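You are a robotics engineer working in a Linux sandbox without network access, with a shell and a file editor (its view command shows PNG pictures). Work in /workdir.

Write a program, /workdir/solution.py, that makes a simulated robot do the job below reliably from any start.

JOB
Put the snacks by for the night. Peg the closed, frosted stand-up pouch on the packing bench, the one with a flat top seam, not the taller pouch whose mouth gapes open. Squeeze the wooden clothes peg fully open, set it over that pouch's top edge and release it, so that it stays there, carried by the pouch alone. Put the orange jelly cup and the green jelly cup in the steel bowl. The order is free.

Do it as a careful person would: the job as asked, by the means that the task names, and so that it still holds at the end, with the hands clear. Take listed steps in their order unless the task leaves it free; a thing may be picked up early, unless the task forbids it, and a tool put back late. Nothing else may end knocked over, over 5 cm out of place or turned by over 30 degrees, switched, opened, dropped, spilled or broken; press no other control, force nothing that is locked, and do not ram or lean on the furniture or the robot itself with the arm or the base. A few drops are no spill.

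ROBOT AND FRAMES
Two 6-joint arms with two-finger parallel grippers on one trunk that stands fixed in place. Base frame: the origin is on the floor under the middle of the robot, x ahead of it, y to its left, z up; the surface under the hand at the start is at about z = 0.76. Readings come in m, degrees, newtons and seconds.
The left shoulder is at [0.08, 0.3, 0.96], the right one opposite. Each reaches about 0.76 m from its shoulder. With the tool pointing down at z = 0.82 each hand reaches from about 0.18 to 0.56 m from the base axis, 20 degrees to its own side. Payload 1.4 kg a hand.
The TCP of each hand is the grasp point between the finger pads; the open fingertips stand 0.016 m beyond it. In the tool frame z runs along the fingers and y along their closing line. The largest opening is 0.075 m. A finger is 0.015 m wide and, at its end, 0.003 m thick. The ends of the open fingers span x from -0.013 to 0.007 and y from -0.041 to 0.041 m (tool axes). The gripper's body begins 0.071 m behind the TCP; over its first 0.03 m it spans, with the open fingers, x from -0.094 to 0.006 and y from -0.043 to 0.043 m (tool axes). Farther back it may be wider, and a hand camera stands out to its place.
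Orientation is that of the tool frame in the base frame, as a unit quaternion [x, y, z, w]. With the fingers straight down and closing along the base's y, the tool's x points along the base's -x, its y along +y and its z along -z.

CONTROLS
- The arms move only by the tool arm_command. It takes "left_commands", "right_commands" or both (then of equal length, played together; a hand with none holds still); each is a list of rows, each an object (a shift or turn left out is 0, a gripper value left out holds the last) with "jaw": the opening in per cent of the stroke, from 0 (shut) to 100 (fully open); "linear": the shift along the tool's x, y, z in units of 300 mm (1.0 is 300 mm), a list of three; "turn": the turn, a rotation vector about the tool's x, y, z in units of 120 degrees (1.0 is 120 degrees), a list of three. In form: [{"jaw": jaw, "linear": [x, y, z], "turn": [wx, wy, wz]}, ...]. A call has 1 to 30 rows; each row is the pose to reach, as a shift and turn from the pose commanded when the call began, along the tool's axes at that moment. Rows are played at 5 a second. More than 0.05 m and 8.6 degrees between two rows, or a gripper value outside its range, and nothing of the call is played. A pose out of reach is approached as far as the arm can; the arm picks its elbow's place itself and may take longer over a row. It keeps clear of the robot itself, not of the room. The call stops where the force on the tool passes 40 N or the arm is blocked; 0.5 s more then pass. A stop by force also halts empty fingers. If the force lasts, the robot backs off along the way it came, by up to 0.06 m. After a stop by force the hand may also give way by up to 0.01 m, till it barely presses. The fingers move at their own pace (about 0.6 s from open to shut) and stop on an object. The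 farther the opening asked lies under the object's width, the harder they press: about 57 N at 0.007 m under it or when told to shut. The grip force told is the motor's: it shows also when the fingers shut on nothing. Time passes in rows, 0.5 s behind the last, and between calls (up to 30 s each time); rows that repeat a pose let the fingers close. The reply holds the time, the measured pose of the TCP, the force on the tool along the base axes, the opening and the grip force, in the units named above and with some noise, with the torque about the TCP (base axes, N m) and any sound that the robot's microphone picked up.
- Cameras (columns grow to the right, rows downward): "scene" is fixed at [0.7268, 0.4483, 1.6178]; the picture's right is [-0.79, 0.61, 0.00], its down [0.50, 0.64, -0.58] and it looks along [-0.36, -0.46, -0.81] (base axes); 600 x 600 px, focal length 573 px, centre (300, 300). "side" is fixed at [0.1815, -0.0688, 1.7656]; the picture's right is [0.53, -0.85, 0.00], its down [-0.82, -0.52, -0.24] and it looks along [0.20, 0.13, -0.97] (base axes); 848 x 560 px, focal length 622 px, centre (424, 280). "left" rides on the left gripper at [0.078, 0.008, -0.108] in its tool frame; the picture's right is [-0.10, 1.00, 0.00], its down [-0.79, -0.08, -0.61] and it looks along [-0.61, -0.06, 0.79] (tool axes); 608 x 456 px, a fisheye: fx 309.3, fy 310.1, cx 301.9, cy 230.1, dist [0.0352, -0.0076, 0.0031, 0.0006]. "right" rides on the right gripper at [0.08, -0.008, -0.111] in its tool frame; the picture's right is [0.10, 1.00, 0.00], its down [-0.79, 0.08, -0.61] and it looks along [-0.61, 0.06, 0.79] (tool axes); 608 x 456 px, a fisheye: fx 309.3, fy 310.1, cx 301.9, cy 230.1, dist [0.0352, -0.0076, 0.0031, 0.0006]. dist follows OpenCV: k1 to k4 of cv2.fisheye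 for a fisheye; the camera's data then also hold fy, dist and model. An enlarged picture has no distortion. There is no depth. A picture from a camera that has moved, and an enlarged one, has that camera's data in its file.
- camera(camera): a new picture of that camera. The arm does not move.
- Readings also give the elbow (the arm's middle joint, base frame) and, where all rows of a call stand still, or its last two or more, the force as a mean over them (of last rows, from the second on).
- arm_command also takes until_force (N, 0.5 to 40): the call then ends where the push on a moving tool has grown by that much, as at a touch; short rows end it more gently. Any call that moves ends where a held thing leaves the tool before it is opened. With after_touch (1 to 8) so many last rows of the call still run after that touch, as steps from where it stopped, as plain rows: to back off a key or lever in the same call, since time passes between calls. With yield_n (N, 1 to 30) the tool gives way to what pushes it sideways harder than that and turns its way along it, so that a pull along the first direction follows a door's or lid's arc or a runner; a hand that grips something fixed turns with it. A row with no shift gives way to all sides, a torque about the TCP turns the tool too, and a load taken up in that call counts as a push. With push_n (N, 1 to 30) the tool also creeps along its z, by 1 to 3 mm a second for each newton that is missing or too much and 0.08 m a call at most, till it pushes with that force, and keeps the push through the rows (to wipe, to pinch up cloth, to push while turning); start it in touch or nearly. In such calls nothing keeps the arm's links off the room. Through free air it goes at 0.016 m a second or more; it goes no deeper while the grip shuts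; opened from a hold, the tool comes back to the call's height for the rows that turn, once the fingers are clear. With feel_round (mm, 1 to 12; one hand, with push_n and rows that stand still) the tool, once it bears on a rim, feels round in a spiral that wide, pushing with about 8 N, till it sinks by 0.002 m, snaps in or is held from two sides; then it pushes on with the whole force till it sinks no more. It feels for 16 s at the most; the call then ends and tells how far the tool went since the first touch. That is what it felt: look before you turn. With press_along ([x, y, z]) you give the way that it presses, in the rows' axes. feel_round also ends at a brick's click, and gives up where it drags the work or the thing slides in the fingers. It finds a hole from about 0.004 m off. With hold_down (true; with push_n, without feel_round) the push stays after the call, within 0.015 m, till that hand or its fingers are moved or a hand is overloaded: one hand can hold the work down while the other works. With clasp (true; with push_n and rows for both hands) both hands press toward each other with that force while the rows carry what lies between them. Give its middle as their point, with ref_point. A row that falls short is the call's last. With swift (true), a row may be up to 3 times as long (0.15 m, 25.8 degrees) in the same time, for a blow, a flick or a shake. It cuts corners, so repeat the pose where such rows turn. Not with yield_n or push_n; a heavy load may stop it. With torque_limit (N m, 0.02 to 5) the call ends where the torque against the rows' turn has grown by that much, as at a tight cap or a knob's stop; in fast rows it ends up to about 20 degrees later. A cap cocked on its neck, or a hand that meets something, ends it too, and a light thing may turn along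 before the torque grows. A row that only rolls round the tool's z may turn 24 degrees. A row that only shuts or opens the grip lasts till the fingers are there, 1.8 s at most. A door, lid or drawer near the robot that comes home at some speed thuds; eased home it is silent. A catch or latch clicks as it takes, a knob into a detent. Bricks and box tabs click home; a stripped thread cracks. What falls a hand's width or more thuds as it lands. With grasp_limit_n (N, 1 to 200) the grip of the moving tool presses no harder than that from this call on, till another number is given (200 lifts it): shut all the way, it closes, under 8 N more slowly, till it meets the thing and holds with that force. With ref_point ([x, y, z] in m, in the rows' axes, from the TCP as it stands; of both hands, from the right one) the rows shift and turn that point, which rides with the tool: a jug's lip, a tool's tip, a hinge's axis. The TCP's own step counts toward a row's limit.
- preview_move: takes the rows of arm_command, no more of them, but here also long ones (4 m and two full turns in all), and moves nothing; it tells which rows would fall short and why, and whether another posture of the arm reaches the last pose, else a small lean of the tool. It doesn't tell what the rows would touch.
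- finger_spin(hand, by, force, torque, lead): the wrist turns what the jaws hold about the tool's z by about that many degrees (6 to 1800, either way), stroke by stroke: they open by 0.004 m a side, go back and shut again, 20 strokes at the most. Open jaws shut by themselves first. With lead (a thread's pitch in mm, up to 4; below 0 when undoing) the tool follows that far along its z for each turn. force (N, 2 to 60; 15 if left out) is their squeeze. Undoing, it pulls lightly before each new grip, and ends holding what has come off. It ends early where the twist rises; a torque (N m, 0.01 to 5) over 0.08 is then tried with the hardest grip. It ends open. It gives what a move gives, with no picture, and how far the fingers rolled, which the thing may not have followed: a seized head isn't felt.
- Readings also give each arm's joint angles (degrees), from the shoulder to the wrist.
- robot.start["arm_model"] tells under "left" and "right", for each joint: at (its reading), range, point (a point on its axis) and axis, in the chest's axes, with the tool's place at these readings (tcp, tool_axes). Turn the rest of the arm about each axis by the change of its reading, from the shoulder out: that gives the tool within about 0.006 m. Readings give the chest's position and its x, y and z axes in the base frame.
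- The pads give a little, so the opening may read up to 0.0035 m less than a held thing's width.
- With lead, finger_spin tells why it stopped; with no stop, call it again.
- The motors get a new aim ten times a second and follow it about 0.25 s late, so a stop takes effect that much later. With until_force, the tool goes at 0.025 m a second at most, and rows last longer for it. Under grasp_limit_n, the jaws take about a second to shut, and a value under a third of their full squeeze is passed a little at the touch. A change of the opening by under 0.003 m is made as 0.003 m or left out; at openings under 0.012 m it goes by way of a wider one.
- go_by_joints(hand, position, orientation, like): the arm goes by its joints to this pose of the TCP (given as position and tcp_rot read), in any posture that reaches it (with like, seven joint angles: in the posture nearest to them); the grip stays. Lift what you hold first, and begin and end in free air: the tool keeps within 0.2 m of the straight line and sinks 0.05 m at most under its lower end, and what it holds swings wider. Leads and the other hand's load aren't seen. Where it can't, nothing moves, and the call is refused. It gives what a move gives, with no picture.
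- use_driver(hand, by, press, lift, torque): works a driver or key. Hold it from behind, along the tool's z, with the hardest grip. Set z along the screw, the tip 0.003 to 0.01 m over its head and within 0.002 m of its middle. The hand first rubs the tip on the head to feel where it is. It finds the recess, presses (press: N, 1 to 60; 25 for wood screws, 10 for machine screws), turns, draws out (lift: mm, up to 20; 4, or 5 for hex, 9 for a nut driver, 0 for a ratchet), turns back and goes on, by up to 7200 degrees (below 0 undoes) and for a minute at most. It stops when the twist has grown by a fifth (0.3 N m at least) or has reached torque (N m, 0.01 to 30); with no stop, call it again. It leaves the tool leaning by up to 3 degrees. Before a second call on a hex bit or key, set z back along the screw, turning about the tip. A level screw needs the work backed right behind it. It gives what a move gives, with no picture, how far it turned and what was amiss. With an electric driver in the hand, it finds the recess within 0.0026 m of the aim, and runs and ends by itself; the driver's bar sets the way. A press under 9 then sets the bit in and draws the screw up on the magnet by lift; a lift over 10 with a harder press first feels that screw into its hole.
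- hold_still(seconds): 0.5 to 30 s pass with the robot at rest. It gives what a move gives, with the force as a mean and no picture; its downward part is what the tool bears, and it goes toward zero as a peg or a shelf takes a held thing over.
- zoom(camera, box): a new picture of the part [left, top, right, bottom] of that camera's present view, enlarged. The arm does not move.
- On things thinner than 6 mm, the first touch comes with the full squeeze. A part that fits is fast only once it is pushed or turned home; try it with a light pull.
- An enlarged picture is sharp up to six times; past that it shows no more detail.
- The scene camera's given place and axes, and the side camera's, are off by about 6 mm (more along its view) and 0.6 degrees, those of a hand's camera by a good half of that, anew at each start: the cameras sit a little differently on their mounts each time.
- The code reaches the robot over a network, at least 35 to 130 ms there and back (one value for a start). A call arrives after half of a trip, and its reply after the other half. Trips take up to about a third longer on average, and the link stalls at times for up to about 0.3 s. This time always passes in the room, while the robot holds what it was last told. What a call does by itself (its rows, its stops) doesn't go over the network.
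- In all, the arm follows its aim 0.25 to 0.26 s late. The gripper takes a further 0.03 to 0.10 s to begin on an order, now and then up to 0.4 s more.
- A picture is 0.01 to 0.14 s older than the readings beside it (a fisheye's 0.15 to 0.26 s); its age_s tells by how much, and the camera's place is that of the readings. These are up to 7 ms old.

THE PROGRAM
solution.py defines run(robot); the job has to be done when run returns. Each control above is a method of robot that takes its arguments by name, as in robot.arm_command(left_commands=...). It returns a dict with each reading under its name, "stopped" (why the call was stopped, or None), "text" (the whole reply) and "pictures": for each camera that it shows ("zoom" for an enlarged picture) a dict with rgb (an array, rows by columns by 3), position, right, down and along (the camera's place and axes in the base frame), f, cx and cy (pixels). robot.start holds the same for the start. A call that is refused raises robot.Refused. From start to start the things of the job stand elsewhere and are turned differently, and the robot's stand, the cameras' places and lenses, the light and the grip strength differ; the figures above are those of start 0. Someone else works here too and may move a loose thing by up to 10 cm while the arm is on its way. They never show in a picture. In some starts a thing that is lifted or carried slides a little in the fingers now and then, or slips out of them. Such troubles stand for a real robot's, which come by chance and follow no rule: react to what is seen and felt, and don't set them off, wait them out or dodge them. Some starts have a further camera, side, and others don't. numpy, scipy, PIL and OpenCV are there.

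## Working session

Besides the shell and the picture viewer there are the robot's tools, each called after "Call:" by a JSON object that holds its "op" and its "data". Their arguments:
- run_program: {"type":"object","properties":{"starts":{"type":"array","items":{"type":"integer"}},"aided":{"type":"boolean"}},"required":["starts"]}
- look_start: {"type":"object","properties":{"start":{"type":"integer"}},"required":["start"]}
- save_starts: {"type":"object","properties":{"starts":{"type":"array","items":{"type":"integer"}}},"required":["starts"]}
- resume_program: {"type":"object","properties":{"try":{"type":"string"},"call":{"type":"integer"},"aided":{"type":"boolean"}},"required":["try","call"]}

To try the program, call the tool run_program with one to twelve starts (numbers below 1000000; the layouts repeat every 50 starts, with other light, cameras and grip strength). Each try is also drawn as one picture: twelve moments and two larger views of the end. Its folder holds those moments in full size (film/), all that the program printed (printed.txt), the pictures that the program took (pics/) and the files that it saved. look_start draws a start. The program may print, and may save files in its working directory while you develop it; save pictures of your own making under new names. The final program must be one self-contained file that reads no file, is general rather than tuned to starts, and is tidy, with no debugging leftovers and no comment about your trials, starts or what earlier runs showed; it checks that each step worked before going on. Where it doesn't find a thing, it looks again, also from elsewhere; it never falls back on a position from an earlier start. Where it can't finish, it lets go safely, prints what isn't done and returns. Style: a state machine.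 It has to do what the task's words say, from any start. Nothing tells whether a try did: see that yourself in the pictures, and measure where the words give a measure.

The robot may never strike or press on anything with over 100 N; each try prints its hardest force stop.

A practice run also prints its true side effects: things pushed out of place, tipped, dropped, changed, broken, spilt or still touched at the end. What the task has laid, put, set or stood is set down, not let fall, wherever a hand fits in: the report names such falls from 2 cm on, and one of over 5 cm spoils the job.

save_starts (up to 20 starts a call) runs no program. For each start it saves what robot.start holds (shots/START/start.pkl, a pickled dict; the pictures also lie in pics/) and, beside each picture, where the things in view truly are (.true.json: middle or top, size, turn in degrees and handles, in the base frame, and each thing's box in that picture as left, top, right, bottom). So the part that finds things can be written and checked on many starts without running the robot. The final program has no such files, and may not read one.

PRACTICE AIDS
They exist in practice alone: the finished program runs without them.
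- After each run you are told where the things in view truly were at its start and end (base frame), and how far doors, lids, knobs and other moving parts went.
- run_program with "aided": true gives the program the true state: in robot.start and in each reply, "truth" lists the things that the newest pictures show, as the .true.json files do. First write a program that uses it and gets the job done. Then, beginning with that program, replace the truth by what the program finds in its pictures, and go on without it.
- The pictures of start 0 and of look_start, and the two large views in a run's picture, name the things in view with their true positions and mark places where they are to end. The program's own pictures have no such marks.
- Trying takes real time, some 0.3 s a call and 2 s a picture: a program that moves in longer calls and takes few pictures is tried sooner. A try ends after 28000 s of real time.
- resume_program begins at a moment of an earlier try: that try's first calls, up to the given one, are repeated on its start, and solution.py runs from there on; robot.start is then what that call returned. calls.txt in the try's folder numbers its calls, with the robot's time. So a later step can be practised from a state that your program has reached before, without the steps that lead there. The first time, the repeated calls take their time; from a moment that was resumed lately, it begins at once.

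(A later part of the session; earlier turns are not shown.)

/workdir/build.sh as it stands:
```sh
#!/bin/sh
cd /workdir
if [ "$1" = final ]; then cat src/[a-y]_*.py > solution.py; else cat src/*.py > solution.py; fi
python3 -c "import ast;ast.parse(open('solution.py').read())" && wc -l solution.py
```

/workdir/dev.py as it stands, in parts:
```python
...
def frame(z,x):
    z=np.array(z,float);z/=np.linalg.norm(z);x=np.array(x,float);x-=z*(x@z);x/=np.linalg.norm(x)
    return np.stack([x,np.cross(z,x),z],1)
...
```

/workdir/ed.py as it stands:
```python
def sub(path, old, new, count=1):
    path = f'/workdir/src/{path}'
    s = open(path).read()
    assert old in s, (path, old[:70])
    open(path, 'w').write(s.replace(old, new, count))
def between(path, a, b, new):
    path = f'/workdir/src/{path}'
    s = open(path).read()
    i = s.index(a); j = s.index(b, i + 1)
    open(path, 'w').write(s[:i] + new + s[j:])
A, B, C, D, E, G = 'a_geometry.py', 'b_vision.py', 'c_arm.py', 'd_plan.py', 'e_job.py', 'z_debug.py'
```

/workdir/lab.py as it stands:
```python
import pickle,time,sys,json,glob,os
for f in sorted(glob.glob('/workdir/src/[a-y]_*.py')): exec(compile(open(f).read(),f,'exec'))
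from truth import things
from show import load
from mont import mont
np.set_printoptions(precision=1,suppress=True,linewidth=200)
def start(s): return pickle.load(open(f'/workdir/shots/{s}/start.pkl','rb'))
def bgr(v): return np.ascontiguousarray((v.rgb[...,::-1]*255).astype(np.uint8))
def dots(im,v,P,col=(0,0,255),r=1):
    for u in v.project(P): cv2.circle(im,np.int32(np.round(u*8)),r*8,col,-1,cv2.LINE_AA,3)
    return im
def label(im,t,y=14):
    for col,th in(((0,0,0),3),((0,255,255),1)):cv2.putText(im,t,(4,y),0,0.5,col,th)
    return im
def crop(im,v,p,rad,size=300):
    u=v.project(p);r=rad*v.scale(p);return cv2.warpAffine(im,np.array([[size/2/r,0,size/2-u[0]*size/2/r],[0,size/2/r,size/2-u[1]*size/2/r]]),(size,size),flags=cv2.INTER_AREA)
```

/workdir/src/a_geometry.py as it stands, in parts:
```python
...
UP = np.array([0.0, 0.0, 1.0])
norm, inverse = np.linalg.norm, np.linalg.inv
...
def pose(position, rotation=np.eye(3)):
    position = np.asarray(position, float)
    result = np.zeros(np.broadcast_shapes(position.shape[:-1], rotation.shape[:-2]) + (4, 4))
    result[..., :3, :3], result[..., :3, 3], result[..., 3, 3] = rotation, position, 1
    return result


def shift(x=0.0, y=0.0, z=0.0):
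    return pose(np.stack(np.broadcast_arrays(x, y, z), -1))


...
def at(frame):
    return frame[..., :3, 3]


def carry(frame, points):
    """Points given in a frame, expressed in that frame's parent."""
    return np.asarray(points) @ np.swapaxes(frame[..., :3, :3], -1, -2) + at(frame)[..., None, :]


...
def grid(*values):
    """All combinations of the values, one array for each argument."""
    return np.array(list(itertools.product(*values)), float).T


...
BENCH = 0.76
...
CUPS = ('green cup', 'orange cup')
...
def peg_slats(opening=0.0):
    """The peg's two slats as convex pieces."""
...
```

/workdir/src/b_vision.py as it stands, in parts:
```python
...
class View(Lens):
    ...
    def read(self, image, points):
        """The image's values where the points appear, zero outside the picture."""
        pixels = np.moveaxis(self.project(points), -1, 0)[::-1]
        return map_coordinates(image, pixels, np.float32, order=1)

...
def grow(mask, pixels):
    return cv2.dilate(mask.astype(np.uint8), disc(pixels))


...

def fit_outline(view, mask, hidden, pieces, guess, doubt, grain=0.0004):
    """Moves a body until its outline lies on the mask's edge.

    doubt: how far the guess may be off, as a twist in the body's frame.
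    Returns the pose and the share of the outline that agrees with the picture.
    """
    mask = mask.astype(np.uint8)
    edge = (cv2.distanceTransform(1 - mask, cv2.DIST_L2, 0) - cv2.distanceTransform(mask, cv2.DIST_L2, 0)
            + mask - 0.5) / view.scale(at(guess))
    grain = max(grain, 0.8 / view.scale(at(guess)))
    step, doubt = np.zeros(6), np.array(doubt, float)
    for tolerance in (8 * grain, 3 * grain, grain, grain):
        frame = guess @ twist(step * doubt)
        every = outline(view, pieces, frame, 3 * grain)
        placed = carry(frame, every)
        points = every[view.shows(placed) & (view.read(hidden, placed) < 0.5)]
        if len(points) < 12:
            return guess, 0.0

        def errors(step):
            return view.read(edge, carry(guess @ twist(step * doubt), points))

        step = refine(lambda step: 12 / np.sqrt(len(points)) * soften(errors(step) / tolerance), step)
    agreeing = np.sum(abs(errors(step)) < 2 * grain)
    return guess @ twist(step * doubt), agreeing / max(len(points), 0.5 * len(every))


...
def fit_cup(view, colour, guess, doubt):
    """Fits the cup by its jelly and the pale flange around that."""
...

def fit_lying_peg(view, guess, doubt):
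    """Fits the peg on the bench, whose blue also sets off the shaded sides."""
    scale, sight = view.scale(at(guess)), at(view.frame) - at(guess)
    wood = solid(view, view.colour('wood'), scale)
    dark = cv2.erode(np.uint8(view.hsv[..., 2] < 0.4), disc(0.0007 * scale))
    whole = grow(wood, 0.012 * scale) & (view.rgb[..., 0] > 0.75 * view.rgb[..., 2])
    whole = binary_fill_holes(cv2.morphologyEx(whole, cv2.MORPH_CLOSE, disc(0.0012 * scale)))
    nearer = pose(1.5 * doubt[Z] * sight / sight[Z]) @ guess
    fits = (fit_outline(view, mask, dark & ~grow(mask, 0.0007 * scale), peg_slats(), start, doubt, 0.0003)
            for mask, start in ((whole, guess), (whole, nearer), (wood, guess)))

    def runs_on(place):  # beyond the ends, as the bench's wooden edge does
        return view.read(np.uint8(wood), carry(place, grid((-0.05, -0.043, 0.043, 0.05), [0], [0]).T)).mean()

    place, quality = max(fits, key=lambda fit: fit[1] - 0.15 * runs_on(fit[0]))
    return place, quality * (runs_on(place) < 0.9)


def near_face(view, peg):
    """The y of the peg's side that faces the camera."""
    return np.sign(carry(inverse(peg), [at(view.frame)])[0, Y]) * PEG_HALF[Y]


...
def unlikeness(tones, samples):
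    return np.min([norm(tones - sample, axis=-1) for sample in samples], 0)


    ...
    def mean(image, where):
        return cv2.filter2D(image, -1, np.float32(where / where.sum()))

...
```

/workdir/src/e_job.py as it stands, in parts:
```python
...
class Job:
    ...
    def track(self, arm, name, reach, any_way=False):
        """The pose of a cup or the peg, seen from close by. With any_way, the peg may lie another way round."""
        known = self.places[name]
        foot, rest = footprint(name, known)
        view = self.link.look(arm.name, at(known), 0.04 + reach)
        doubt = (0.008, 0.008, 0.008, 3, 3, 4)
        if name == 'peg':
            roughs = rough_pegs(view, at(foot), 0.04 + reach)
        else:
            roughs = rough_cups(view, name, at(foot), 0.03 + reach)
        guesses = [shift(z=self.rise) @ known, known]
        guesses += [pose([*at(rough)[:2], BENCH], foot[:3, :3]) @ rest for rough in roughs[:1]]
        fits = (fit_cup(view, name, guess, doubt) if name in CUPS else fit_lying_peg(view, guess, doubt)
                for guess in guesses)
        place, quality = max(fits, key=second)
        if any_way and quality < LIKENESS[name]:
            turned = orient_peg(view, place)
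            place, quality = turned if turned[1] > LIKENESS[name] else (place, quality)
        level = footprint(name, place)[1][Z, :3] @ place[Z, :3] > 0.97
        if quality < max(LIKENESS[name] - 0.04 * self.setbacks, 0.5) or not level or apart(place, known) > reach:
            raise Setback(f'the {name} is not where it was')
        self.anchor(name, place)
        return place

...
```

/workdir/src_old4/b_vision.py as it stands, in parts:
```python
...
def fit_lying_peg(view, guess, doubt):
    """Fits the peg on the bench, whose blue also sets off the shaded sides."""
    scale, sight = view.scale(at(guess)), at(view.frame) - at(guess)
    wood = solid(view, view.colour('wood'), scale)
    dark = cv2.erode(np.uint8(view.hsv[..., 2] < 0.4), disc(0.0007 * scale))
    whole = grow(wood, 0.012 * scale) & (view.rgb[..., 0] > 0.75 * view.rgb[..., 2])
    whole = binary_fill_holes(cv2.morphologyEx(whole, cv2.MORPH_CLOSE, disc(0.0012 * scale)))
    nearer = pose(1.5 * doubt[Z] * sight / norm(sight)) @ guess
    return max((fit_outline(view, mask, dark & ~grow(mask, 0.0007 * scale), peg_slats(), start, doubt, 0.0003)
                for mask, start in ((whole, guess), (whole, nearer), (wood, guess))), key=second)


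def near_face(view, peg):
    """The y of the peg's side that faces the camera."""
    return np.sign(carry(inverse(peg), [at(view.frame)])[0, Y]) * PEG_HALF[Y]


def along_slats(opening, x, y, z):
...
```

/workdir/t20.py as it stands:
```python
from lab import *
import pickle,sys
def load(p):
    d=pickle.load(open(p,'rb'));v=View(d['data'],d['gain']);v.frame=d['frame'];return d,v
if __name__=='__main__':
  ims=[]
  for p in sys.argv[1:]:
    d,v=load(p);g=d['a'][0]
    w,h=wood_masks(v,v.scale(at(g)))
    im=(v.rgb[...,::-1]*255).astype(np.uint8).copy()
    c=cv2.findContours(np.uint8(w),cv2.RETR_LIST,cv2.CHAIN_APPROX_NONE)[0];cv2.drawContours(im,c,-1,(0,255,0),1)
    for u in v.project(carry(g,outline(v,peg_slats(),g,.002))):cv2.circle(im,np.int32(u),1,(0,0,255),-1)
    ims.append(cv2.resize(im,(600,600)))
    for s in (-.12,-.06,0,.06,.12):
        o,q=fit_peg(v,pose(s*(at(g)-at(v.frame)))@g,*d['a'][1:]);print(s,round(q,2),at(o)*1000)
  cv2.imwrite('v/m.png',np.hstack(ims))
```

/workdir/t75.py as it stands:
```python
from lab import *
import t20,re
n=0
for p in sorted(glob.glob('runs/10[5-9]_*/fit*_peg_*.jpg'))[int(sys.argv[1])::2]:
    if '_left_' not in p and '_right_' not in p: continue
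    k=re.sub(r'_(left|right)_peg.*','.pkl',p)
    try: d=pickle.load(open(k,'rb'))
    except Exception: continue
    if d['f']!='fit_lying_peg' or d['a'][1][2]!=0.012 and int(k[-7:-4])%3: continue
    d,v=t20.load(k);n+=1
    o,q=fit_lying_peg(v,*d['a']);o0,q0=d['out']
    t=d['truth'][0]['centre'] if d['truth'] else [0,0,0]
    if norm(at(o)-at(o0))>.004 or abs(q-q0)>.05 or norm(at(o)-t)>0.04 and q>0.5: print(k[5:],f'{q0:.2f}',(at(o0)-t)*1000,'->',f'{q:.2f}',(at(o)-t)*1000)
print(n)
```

```bash
cd /workdir && cat > p1.py <<'EOF'
from ed import *
sub(B, "sight / sight[Z]) @ guess", "sight / norm(sight)) @ guess")
between(B, "    fits = (fit_outline(view, mask, dark", "def near_face", '''    fits = [fit_outline(view, mask, dark & ~grow(mask, 0.0007 * scale), peg_slats(), start, doubt, 0.0003)
            for mask, start in ((whole, guess), (whole, nearer), (wood, guess))]

    def runs_on(fit):  # beyond the ends, as the bench's wooden edge does
        return view.read(np.uint8(wood), carry(fit[0], grid((-0.05, -0.043, 0.043, 0.05), [0], [0]).T)).mean()

    if runs_on(max(fits, key=second)) > 0.9:
        return guess, 0.0
    return max(fits, key=lambda fit: fit[1] - 0.15 * runs_on(fit))


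''')
EOF
python3 p1.py && ./build.sh; export OMP_NUM_THREADS=1; (timeout 550 python3 t75.py 0 > o1.txt & timeout 550 python3 t75.py 1 > o2.txt; wait); sort o1.txt o2.txt | grep -v -- "-> 0.00 " | grep -vE "start207/fit(0[57]|1|2[0-4])"
```

```text
1904 solution.py
105_start207/fit096.pkl 0.80 [ 18.3   5.4 -49.1] -> 0.80 [ 18.3   5.4 -49.1]
105_start207/fit311.pkl 0.23 [-85.9  81.1  -4.3] -> 0.67 [-88.2  72.2 -12.9]
105_start207/fit312.pkl 0.77 [-82.7  -7.9  32. ] -> 0.90 [-85.4  -2.2  -0.3]
105_start207/fit339.pkl 0.78 [-79.9 -69.7  54.1] -> 0.89 [-84.8 -33.9  -0.9]
105_start207/fit342.pkl 0.79 [-78.5 -78.7   9.6] -> 0.81 [-68.6 -60.4   2.8]
105_start207/fit345.pkl 0.84 [ -78.2 -103.5   10.1] -> 0.75 [ -66.3 -111.8   52.9]
105_start207/fit381.pkl 0.68 [-84.9 -40.7 -19.1] -> 0.68 [-84.9 -40.7 -19.1]
105_start207/fit396.pkl 0.88 [0.9 1.9 7.7] -> 0.98 [1.  1.9 6.7]
105_start363/fit069.pkl 0.78 [ 13.  -57.6 -42. ] -> 0.78 [ 13.  -57.6 -42. ]
107_start221/fit066.pkl 0.90 [11.1  2.7  2.4] -> 0.88 [-1.3 -3.9 10.9]
108_start223/fit096.pkl 0.98 [-2.   2.1  9.8] -> 0.98 [-0.4 -0.2  6.1]
108_start226/fit058.pkl 0.86 [ 98.6  -9.7 -21.7] -> 0.86 [ 98.6  -9.7 -21.7]
108_start226/fit060.pkl 0.80 [105.9  -9.6 -24.5] -> 0.80 [105.9  -9.6 -24.5]
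181
187
```

```bash
cd /workdir && cat > p1.py <<'EOF'
from ed import *
between(B, "    nearer = pose(1.5 * doubt[Z]", "def near_face", '''    starts = [(whole, pose(nearer * doubt[Z] * sight / norm(sight)) @ guess) for nearer in (0, 1.5, 3.5)]
    fits = [fit_outline(view, mask, dark & ~grow(mask, 0.0007 * scale), peg_slats(), start, doubt, 0.0003)
            for mask, start in (*starts, (wood, guess))]

    def runs_on(fit):  # beyond the ends, as the bench's wooden edge does
        line = carry(fit[0], grid((-0.05, -0.043, 0.043, 0.05, -0.03, 0.03), [0], [0]).T)
        tones = view.tones(line)
        return np.maximum(view.read(np.uint8(wood), line[:4]), unlikeness(tones[:4], tones[4:]) < 0.5).mean()

    if runs_on(max(fits, key=second)) > 0.9:
        return guess, 0.0
    return max(fits, key=lambda fit: fit[1] - 0.15 * runs_on(fit))


''')
EOF
python3 p1.py && ./build.sh; export OMP_NUM_THREADS=1; (timeout 550 python3 t75.py 0 > o1.txt & timeout 550 python3 t75.py 1 > o2.txt; wait); sort o1.txt o2.txt | grep -v -- "-> 0.00 \[ *-\(6\|7\|8\|9\|10\)[0-9]\." | grep -vE "start207/fit(0[57]|1|2[0-4]).*> 0.9"
```

```text
1906 solution.py
105_start207/fit057.pkl 0.67 [20.5 -3.6  1.8] -> 0.66 [  3.4 -10.7   6.6]
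105_start207/fit063.pkl 0.66 [13.5 -0.3  9. ] -> 0.00 [21.   0.2  2. ]
105_start207/fit075.pkl 0.98 [ 6.8  1.1 -2.5] -> 1.00 [4.5 0.9 6.3]
105_start207/fit096.pkl 0.80 [ 18.3   5.4 -49.1] -> 0.80 [ 18.3   5.4 -49.1]
105_start207/fit312.pkl 0.77 [-82.7  -7.9  32. ] -> 0.90 [-85.4  -2.2  -0.3]
105_start207/fit339.pkl 0.78 [-79.9 -69.7  54.1] -> 0.89 [-84.8 -33.9  -0.9]
105_start207/fit342.pkl 0.79 [-78.5 -78.7   9.6] -> 0.81 [-68.6 -60.4   2.8]
105_start207/fit345.pkl 0.84 [ -78.2 -103.5   10.1] -> 0.75 [ -66.3 -111.8   52.9]
105_start207/fit381.pkl 0.68 [-84.9 -40.7 -19.1] -> 0.68 [-84.9 -40.7 -19.1]
105_start207/fit396.pkl 0.88 [0.9 1.9 7.7] -> 0.98 [1.  1.9 6.7]
105_start363/fit069.pkl 0.78 [ 13.  -57.6 -42. ] -> 0.96 [-10.7 -32.4  10.5]
107_start219/fit087.pkl 0.92 [  7.1 -18.7   6. ] -> 0.83 [ -5.5 -19.3  15.6]
107_start220/fit105.pkl 0.99 [ 0.4 -2.9  5.7] -> 0.99 [ 2.4 -1.6  9.5]
107_start221/fit066.pkl 0.90 [11.1  2.7  2.4] -> 0.88 [-1.3 -3.9 10.9]
108_start223/fit096.pkl 0.98 [-2.   2.1  9.8] -> 0.98 [-0.4 -0.2  6.1]
108_start223/fit231.pkl 0.89 [-4.3  4.9 -8.3] -> 0.90 [-6.3  2.7 -5.3]
108_start226/fit058.pkl 0.86 [ 98.6  -9.7 -21.7] -> 0.84 [ -4.3 -22.9  20.6]
108_start226/fit060.pkl 0.80 [105.9  -9.6 -24.5] -> 0.80 [105.9  -9.6 -24.5]
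108_start226/fit105.pkl 0.94 [-10.  -12.3  12.3] -> 0.94 [-17.1  -7.5  19.2]
108_start226/fit129.pkl 0.89 [  5.6 -21.4  10.3] -> 1.00 [ -3.2 -14.8  13.6]
108_start226/fit135.pkl 0.93 [-15.8  -7.7  15. ] -> 0.93 [-20.2  -4.7  19. ]
108_start226/fit138.pkl 0.93 [-20.   -5.   16.6] -> 0.93 [-23.7  -2.8  20.8]
108_start226/fit162.pkl 0.89 [  4.9 -21.8  10.8] -> 0.99 [ -3.7 -15.2  14. ]
108_start226/fit165.pkl 0.99 [ -4.5 -17.4  12.5] -> 1.00 [ -8.8 -14.3  16. ]
108_start226/fit168.pkl 0.92 [-16.   -8.4  12.3] -> 0.93 [-20.8  -5.5  18.4]
108_start226/fit192.pkl 0.99 [ -3.7 -14.7  13.9] -> 1.00 [ -7.3 -12.1  16.4]
108_start226/fit198.pkl 1.00 [ -4.  -17.7  12.5] -> 1.00 [ -7.  -15.6  15.1]
108_start226/fit219.pkl 1.00 [ -2.8 -15.4  12.6] -> 0.99 [ -9.8 -10.6  17.7]
108_start313/fit075.pkl 0.87 [ 5.9 -4.3  4.6] -> 0.94 [ 4.3 -4.8  6.8]
181
187
```

```bash
cd /workdir && cat > p1.py <<'EOF'
from ed import *
sub(B, "def fit_outline(view, mask, hidden, pieces, guess, doubt, grain=0.0004):", "def fit_outline(view, mask, hidden, pieces, guess, doubt, grain, head_start=(0, 0, 0)):")
sub(B, """    doubt: how far the guess may be off, as a twist in the body's frame.
""", """    doubt: how far the guess may be off, as a twist in the body's frame. The search begins a head start from there.
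""")
sub(B, """    step, doubt = np.zeros(6), np.array(doubt, float)
    for tolerance""", """    step = np.r_[head_start @ guess[:3, :3], 0, 0, 0] / doubt
    for tolerance""")
sub(B, "def fit_lying_peg(view, guess, doubt):", "def fit_lying_peg(view, guess, doubt, rise=0.0):")
between(B, "    starts = [(whole, pose(nearer", "    if runs_on(max(", '''    nearer = doubt[Z] * sight / norm(sight)
    fits = [fit_outline(view, mask, dark & ~grow(mask, 0.0007 * scale), peg_slats(), guess, doubt, 0.0003, start)
            for mask, start in ((whole, rise * UP), (whole, 1.5 * nearer), (whole, 3.5 * nearer), (wood, rise * UP))]

    def runs_on(fit):  # beyond the ends, as the bench's wooden edge does
        return view.read(np.uint8(wood), carry(fit[0], grid((-0.05, -0.043, 0.043, 0.05), [0], [0]).T)).mean()

''')
between(E, "        guesses = [shift(z=self.rise)", "        place, quality = max(fits, key=second)", '''        guesses = [(known, self.rise), *((pose([*at(rough)[:2], BENCH], foot[:3, :3]) @ rest, 0) for rough in roughs[:1])]
        fits = (fit_cup(view, name, guess, doubt) if name in CUPS else fit_lying_peg(view, guess, doubt, rise)
                for guess, rise in guesses)
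''')
EOF
python3 p1.py && ./build.sh; export OMP_NUM_THREADS=1; (timeout 550 python3 t75.py 0 > o1.txt & timeout 550 python3 t75.py 1 > o2.txt; wait); sort o1.txt o2.txt | grep -v -- "-> 0.00 \[ *-\(6\|7\|8\|9\|10\)[0-9]\." | grep -vE "start207/fit(0[57]|1|2[0-4]).*> 0.9"
```

```text
1903 solution.py
105_start207/fit057.pkl 0.67 [20.5 -3.6  1.8] -> 0.64 [ 9.  -9.3  3. ]
105_start207/fit096.pkl 0.80 [ 18.3   5.4 -49.1] -> 0.80 [ 18.3   5.4 -49.1]
105_start207/fit311.pkl 0.23 [-85.9  81.1  -4.3] -> 0.67 [-88.2  72.2 -12.9]
105_start207/fit312.pkl 0.77 [-82.7  -7.9  32. ] -> 0.90 [-85.4  -2.2  -0.3]
105_start207/fit339.pkl 0.78 [-79.9 -69.7  54.1] -> 0.89 [-84.8 -33.9  -0.9]
105_start207/fit342.pkl 0.79 [-78.5 -78.7   9.6] -> 0.81 [-68.6 -60.4   2.8]
105_start207/fit345.pkl 0.84 [ -78.2 -103.5   10.1] -> 0.74 [ -66.6 -108.7   45.3]
105_start207/fit381.pkl 0.68 [-84.9 -40.7 -19.1] -> 0.68 [-84.9 -40.7 -19.1]
105_start207/fit396.pkl 0.88 [0.9 1.9 7.7] -> 0.98 [1.  1.9 6.7]
105_start363/fit069.pkl 0.78 [ 13.  -57.6 -42. ] -> 0.88 [ -5.9 -36.5  -2.3]
107_start217/fit106.pkl 0.96 [ -7.5  -3.  -10.7] -> 0.93 [ -4.2   1.5 -15.6]
107_start219/fit087.pkl 0.92 [  7.1 -18.7   6. ] -> 0.85 [ -2.1 -19.3  12.2]
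107_start219/fit090.pkl 1.00 [  2.1 -20.1   5.9] -> 0.96 [ 15.8 -19.   -1.5]
107_start220/fit102.pkl 0.99 [ 1.2 -2.3  7.4] -> 0.99 [-1.  -3.8  3.1]
107_start221/fit066.pkl 0.90 [11.1  2.7  2.4] -> 0.89 [-0.1 -3.3  9.8]
108_start223/fit096.pkl 0.98 [-2.   2.1  9.8] -> 0.98 [-0.4 -0.2  6.1]
108_start226/fit058.pkl 0.86 [ 98.6  -9.7 -21.7] -> 0.86 [ 98.6  -9.7 -21.7]
108_start226/fit060.pkl 0.80 [105.9  -9.6 -24.5] -> 0.80 [105.9  -9.6 -24.5]
108_start226/fit093.pkl 0.96 [ -8.7 -11.8  23.6] -> 0.99 [ -5.8 -13.5  19.5]
108_start226/fit129.pkl 0.89 [  5.6 -21.4  10.3] -> 0.88 [  9.9 -24.6   8.3]
108_start226/fit138.pkl 0.93 [-20.   -5.   16.6] -> 0.89 [-11.3 -10.6   8.6]
108_start226/fit162.pkl 0.89 [  4.9 -21.8  10.8] -> 0.89 [  9.5 -25.1   7.8]
108_start226/fit168.pkl 0.92 [-16.   -8.4  12.3] -> 0.93 [-12.8 -11.1  12.8]
108_start313/fit078.pkl 1.00 [-2.7  9.9  5.2] -> 1.00 [-1.5  6.9 -2.1]
181
187
```

```bash
cd /workdir && cat > p1.py <<'EOF'
from ed import *
sub(B, "def fit_outline(view, mask, hidden, pieces, guess, doubt, grain, head_start=(0, 0, 0)):", "def fit_outline(view, mask, hidden, pieces, guess, doubt, grain):")
sub(B, " The search begins a head start from there.", "")
sub(B, "    step = np.r_[head_start @ guess[:3, :3], 0, 0, 0] / doubt\n", "    step, doubt = np.zeros(6), np.array(doubt, float)\n")
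sub(B, "def fit_lying_peg(view, guess, doubt, rise=0.0):", "def fit_lying_peg(view, guess, doubt):")
between(B, "    nearer = doubt[Z] * sight", "def near_face", '''    nearer = pose(1.5 * doubt[Z] * sight / norm(sight)) @ guess
    fits = (fit_outline(view, mask, dark & ~grow(mask, 0.0007 * scale), peg_slats(), start, doubt, 0.0003)
            for mask, start in ((whole, guess), (whole, nearer), (wood, guess)))
    place, quality = max(fits, key=second)
    beyond = carry(place, grid((-0.05, -0.043, 0.043, 0.05), [0], [0]).T)
    runs_on = view.read(np.uint8(~wood), beyond).max() < 0.5  # as the bench's wooden edge does
    return place, 0.0 if runs_on else quality


''')
between(E, "        guesses = [(known, self.rise)", "        place, quality = max(fits, key=second)", '''        guesses = [known, shift(z=self.rise) @ known]
        guesses += [pose([*at(rough)[:2], BENCH], foot[:3, :3]) @ rest for rough in roughs[:1]]
        fits = (fit_cup(view, name, guess, doubt) if name in CUPS else fit_lying_peg(view, guess, doubt)
                for guess in guesses)
''')
EOF
python3 p1.py && ./build.sh final && python3 lint.py; ./build.sh; echo peg > todo.txt
```

```text
1770 solution.py
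no doc pose
no doc turn
no doc colour
no doc shade
no doc tool
no doc run
no doc next_task
[]
undefined set()
1901 solution.py
```

Call:
{"op": "run_program", "data": {"starts": [226,276,326], "aided": true}}

```text
start 226: the program ran to its end; ended at 294 s after 152 calls; force stops 0; side effects: none; picture: runs/112_start226/film.png
truly, at the start (base frame, m): clothes peg jaw middle [0.471, -0.013, 0.769], turned to -0.0 degrees (shut 0.0, open 12.0); clothes peg middle [0.468, -0.01, 0.763], turned -44.0 degrees; green wafer roll pouch middle [0.494, 0.061, 0.84], turned 5.0 degrees; jelly cup middle [0.367, 0.156, 0.771], turned -137.0 degrees; steel mixing bowl middle [0.604, -0.219, 0.805], turned 18.0 degrees; jelly cup middle [0.393, -0.072, 0.771], turned -136.0 degrees; memo pad middle [0.579, 0.28, 0.764], turned -110.0 degrees; sealer timer dial middle [0.561, -0.415, 0.791], turned to 0.0 degrees (shut 0.0, open 240.0); clear wrapper middle [0.621, 0.311, 0.76], its own corners [[0.588, 0.349, 0.76], [0.58, 0.28, 0.76], [0.655, 0.272, 0.76], [0.662, 0.341, 0.76]], 100% lying open; sealer arm middle [0.713, -0.42, 0.902], turned to -0.0 degrees (shut 0.0, open 20.0); heat sealer middle [0.73, -0.42, 0.809], turned -90.0 degrees; tea carton flap middle [0.727, 0.162, 0.768], turned to 52.0 degrees (shut 0.0, open 88.0); foil tea packet middle [0.795, 0.167, 0.77], turned 94.0 degrees; tea carton middle [0.793, 0.167, 0.772], turned 94.0 degrees
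truly, at the end (base frame, m): clothes peg jaw middle [0.477, 0.057, 0.949], turned to 6.4 degrees (shut 0.0, open 12.0); clothes peg middle [0.477, 0.063, 0.953], turned 168.0 degrees; green wafer roll pouch middle [0.494, 0.061, 0.84], turned 5.0 degrees; jelly cup middle [0.367, 0.156, 0.771], turned -137.0 degrees; steel mixing bowl middle [0.604, -0.219, 0.805], turned 18.0 degrees; jelly cup middle [0.393, -0.072, 0.771], turned -136.0 degrees; sealer timer dial middle [0.561, -0.415, 0.791], turned to 0.0 degrees (shut 0.0, open 240.0); memo pad middle [0.579, 0.28, 0.764], turned -110.0 degrees; clear wrapper middle [0.621, 0.311, 0.76], its own corners [[0.588, 0.349, 0.76], [0.58, 0.28, 0.76], [0.655, 0.272, 0.76], [0.662, 0.341, 0.76]], 100% lying open; sealer arm middle [0.713, -0.42, 0.902], turned to -0.0 degrees (shut 0.0, open 20.0)
truly, parts that move: clothes peg jaw turns from 0 (shut) to 12 (open) degrees: -0 at the start, -0 to 12 on the way, 6.4 at the end; sealer timer dial turns from 0 (shut) to 240 (open) degrees: 0 at the start, 0 to 0 on the way, 0 at the end; sealer arm turns from 0 (shut) to 20 (open) degrees: -0 at the start, -0 to -0 on the way, -0 at the end; tea carton flap turns from 0 (shut) to 88 (open) degrees: 52 at the start, 52 to 52 on the way, 52 at the end
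no side
take: the peg is not where it was
All done.

start 276: the program ran to its end; ended at 229 s after 121 calls; force stops 0; side effects: none; picture: runs/112_start276/film.png
truly, at the start (base frame, m): clothes peg jaw middle [0.471, -0.013, 0.769], turned to -0.0 degrees (shut 0.0, open 12.0); clothes peg middle [0.468, -0.01, 0.763], turned -44.0 degrees; green wafer roll pouch middle [0.494, 0.061, 0.84], turned 5.0 degrees; jelly cup middle [0.367, 0.156, 0.771], turned -137.0 degrees; steel mixing bowl middle [0.604, -0.219, 0.805], turned 18.0 degrees; jelly cup middle [0.393, -0.072, 0.771], turned -136.0 degrees; memo pad middle [0.579, 0.28, 0.764], turned -110.0 degrees; sealer timer dial middle [0.561, -0.415, 0.791], turned to 0.0 degrees (shut 0.0, open 240.0); clear wrapper middle [0.621, 0.311, 0.76], its own corners [[0.588, 0.349, 0.76], [0.58, 0.28, 0.76], [0.655, 0.272, 0.76], [0.662, 0.341, 0.76]], 100% lying open; sealer arm middle [0.713, -0.42, 0.902], turned to -0.0 degrees (shut 0.0, open 20.0); heat sealer middle [0.73, -0.42, 0.809], turned -90.0 degrees; tea carton flap middle [0.727, 0.162, 0.768], turned to 52.0 degrees (shut 0.0, open 88.0); foil tea packet middle [0.795, 0.167, 0.77], turned 94.0 degrees; tea carton middle [0.793, 0.167, 0.772], turned 94.0 degrees
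truly, at the end (base frame, m): clothes peg jaw middle [0.48, 0.057, 0.949], turned to 6.3 degrees (shut 0.0, open 12.0); clothes peg middle [0.48, 0.064, 0.953], turned 177.0 degrees; green wafer roll pouch middle [0.494, 0.061, 0.84], turned 5.0 degrees; jelly cup middle [0.367, 0.156, 0.771], turned -137.0 degrees; steel mixing bowl middle [0.604, -0.219, 0.805], turned 18.0 degrees; jelly cup middle [0.393, -0.072, 0.771], turned -136.0 degrees; sealer timer dial middle [0.561, -0.415, 0.791], turned to 0.0 degrees (shut 0.0, open 240.0); memo pad middle [0.579, 0.28, 0.764], turned -110.0 degrees; clear wrapper middle [0.621, 0.311, 0.76], its own corners [[0.588, 0.349, 0.76], [0.58, 0.28, 0.76], [0.655, 0.272, 0.76], [0.662, 0.341, 0.76]], 100% lying open; sealer arm middle [0.713, -0.42, 0.902], turned to -0.0 degrees (shut 0.0, open 20.0)
truly, parts that move: clothes peg jaw turns from 0 (shut) to 12 (open) degrees: -0 at the start, -0 to 12 on the way, 6.3 at the end; sealer timer dial turns from 0 (shut) to 240 (open) degrees: 0 at the start, 0 to 0 on the way, 0 at the end; sealer arm turns from 0 (shut) to 20 (open) degrees: -0 at the start, -0 to -0 on the way, -0 at the end; tea carton flap turns from 0 (shut) to 88 (open) degrees: 52 at the start, 52 to 52 on the way, 52 at the end
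no side
All done.

start 326: the program ran to its end; ended at 237 s after 123 calls; force stops 0; side effects: none; picture: runs/112_start326/film.png
truly, at the start (base frame, m): clothes peg jaw middle [0.471, -0.013, 0.769], turned to -0.0 degrees (shut 0.0, open 12.0); clothes peg middle [0.468, -0.01, 0.763], turned -44.0 degrees; green wafer roll pouch middle [0.494, 0.061, 0.84], turned 5.0 degrees; jelly cup middle [0.367, 0.156, 0.771], turned -137.0 degrees; steel mixing bowl middle [0.604, -0.219, 0.805], turned 18.0 degrees; jelly cup middle [0.393, -0.072, 0.771], turned -136.0 degrees; memo pad middle [0.579, 0.28, 0.764], turned -110.0 degrees; sealer timer dial middle [0.561, -0.415, 0.791], turned to 0.0 degrees (shut 0.0, open 240.0); clear wrapper middle [0.621, 0.311, 0.76], its own corners [[0.588, 0.349, 0.76], [0.58, 0.28, 0.76], [0.655, 0.272, 0.76], [0.662, 0.341, 0.76]], 100% lying open; sealer arm middle [0.713, -0.42, 0.902], turned to -0.0 degrees (shut 0.0, open 20.0); heat sealer middle [0.73, -0.42, 0.809], turned -90.0 degrees; tea carton flap middle [0.727, 0.162, 0.768], turned to 52.0 degrees (shut 0.0, open 88.0); foil tea packet middle [0.795, 0.167, 0.77], turned 94.0 degrees; tea carton middle [0.793, 0.167, 0.772], turned 94.0 degrees
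truly, at the end (base frame, m): clothes peg jaw middle [0.479, 0.066, 0.949], turned to 6.6 degrees (shut 0.0, open 12.0); clothes peg middle [0.481, 0.059, 0.954], turned -148.0 degrees; green wafer roll pouch middle [0.493, 0.063, 0.84], turned 4.0 degrees; jelly cup middle [0.367, 0.156, 0.771], turned -137.0 degrees; steel mixing bowl middle [0.604, -0.219, 0.805], turned 18.0 degrees; jelly cup middle [0.393, -0.072, 0.771], turned -136.0 degrees; sealer timer dial middle [0.561, -0.415, 0.791], turned to 0.0 degrees (shut 0.0, open 240.0); memo pad middle [0.579, 0.28, 0.764], turned -110.0 degrees; clear wrapper middle [0.621, 0.311, 0.76], its own corners [[0.588, 0.349, 0.76], [0.58, 0.28, 0.76], [0.655, 0.272, 0.76], [0.662, 0.341, 0.76]], 100% lying open; sealer arm middle [0.713, -0.42, 0.902], turned to -0.0 degrees (shut 0.0, open 20.0)
truly, parts that move: clothes peg jaw turns from 0 (shut) to 12 (open) degrees: -0 at the start, -0 to 12 on the way, 6.6 at the end; sealer timer dial turns from 0 (shut) to 240 (open) degrees: 0 at the start, 0 to 0 on the way, 0 at the end; sealer arm turns from 0 (shut) to 20 (open) degrees: -0 at the start, -0 to -0 on the way, -0 at the end; tea carton flap turns from 0 (shut) to 88 (open) degrees: 52 at the start, 52 to 52 on the way, 52 at the end
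no side
All done.
```

```bash
cd /workdir && rm -f todo.txt && ./build.sh
```

```text
1901 solution.py
```

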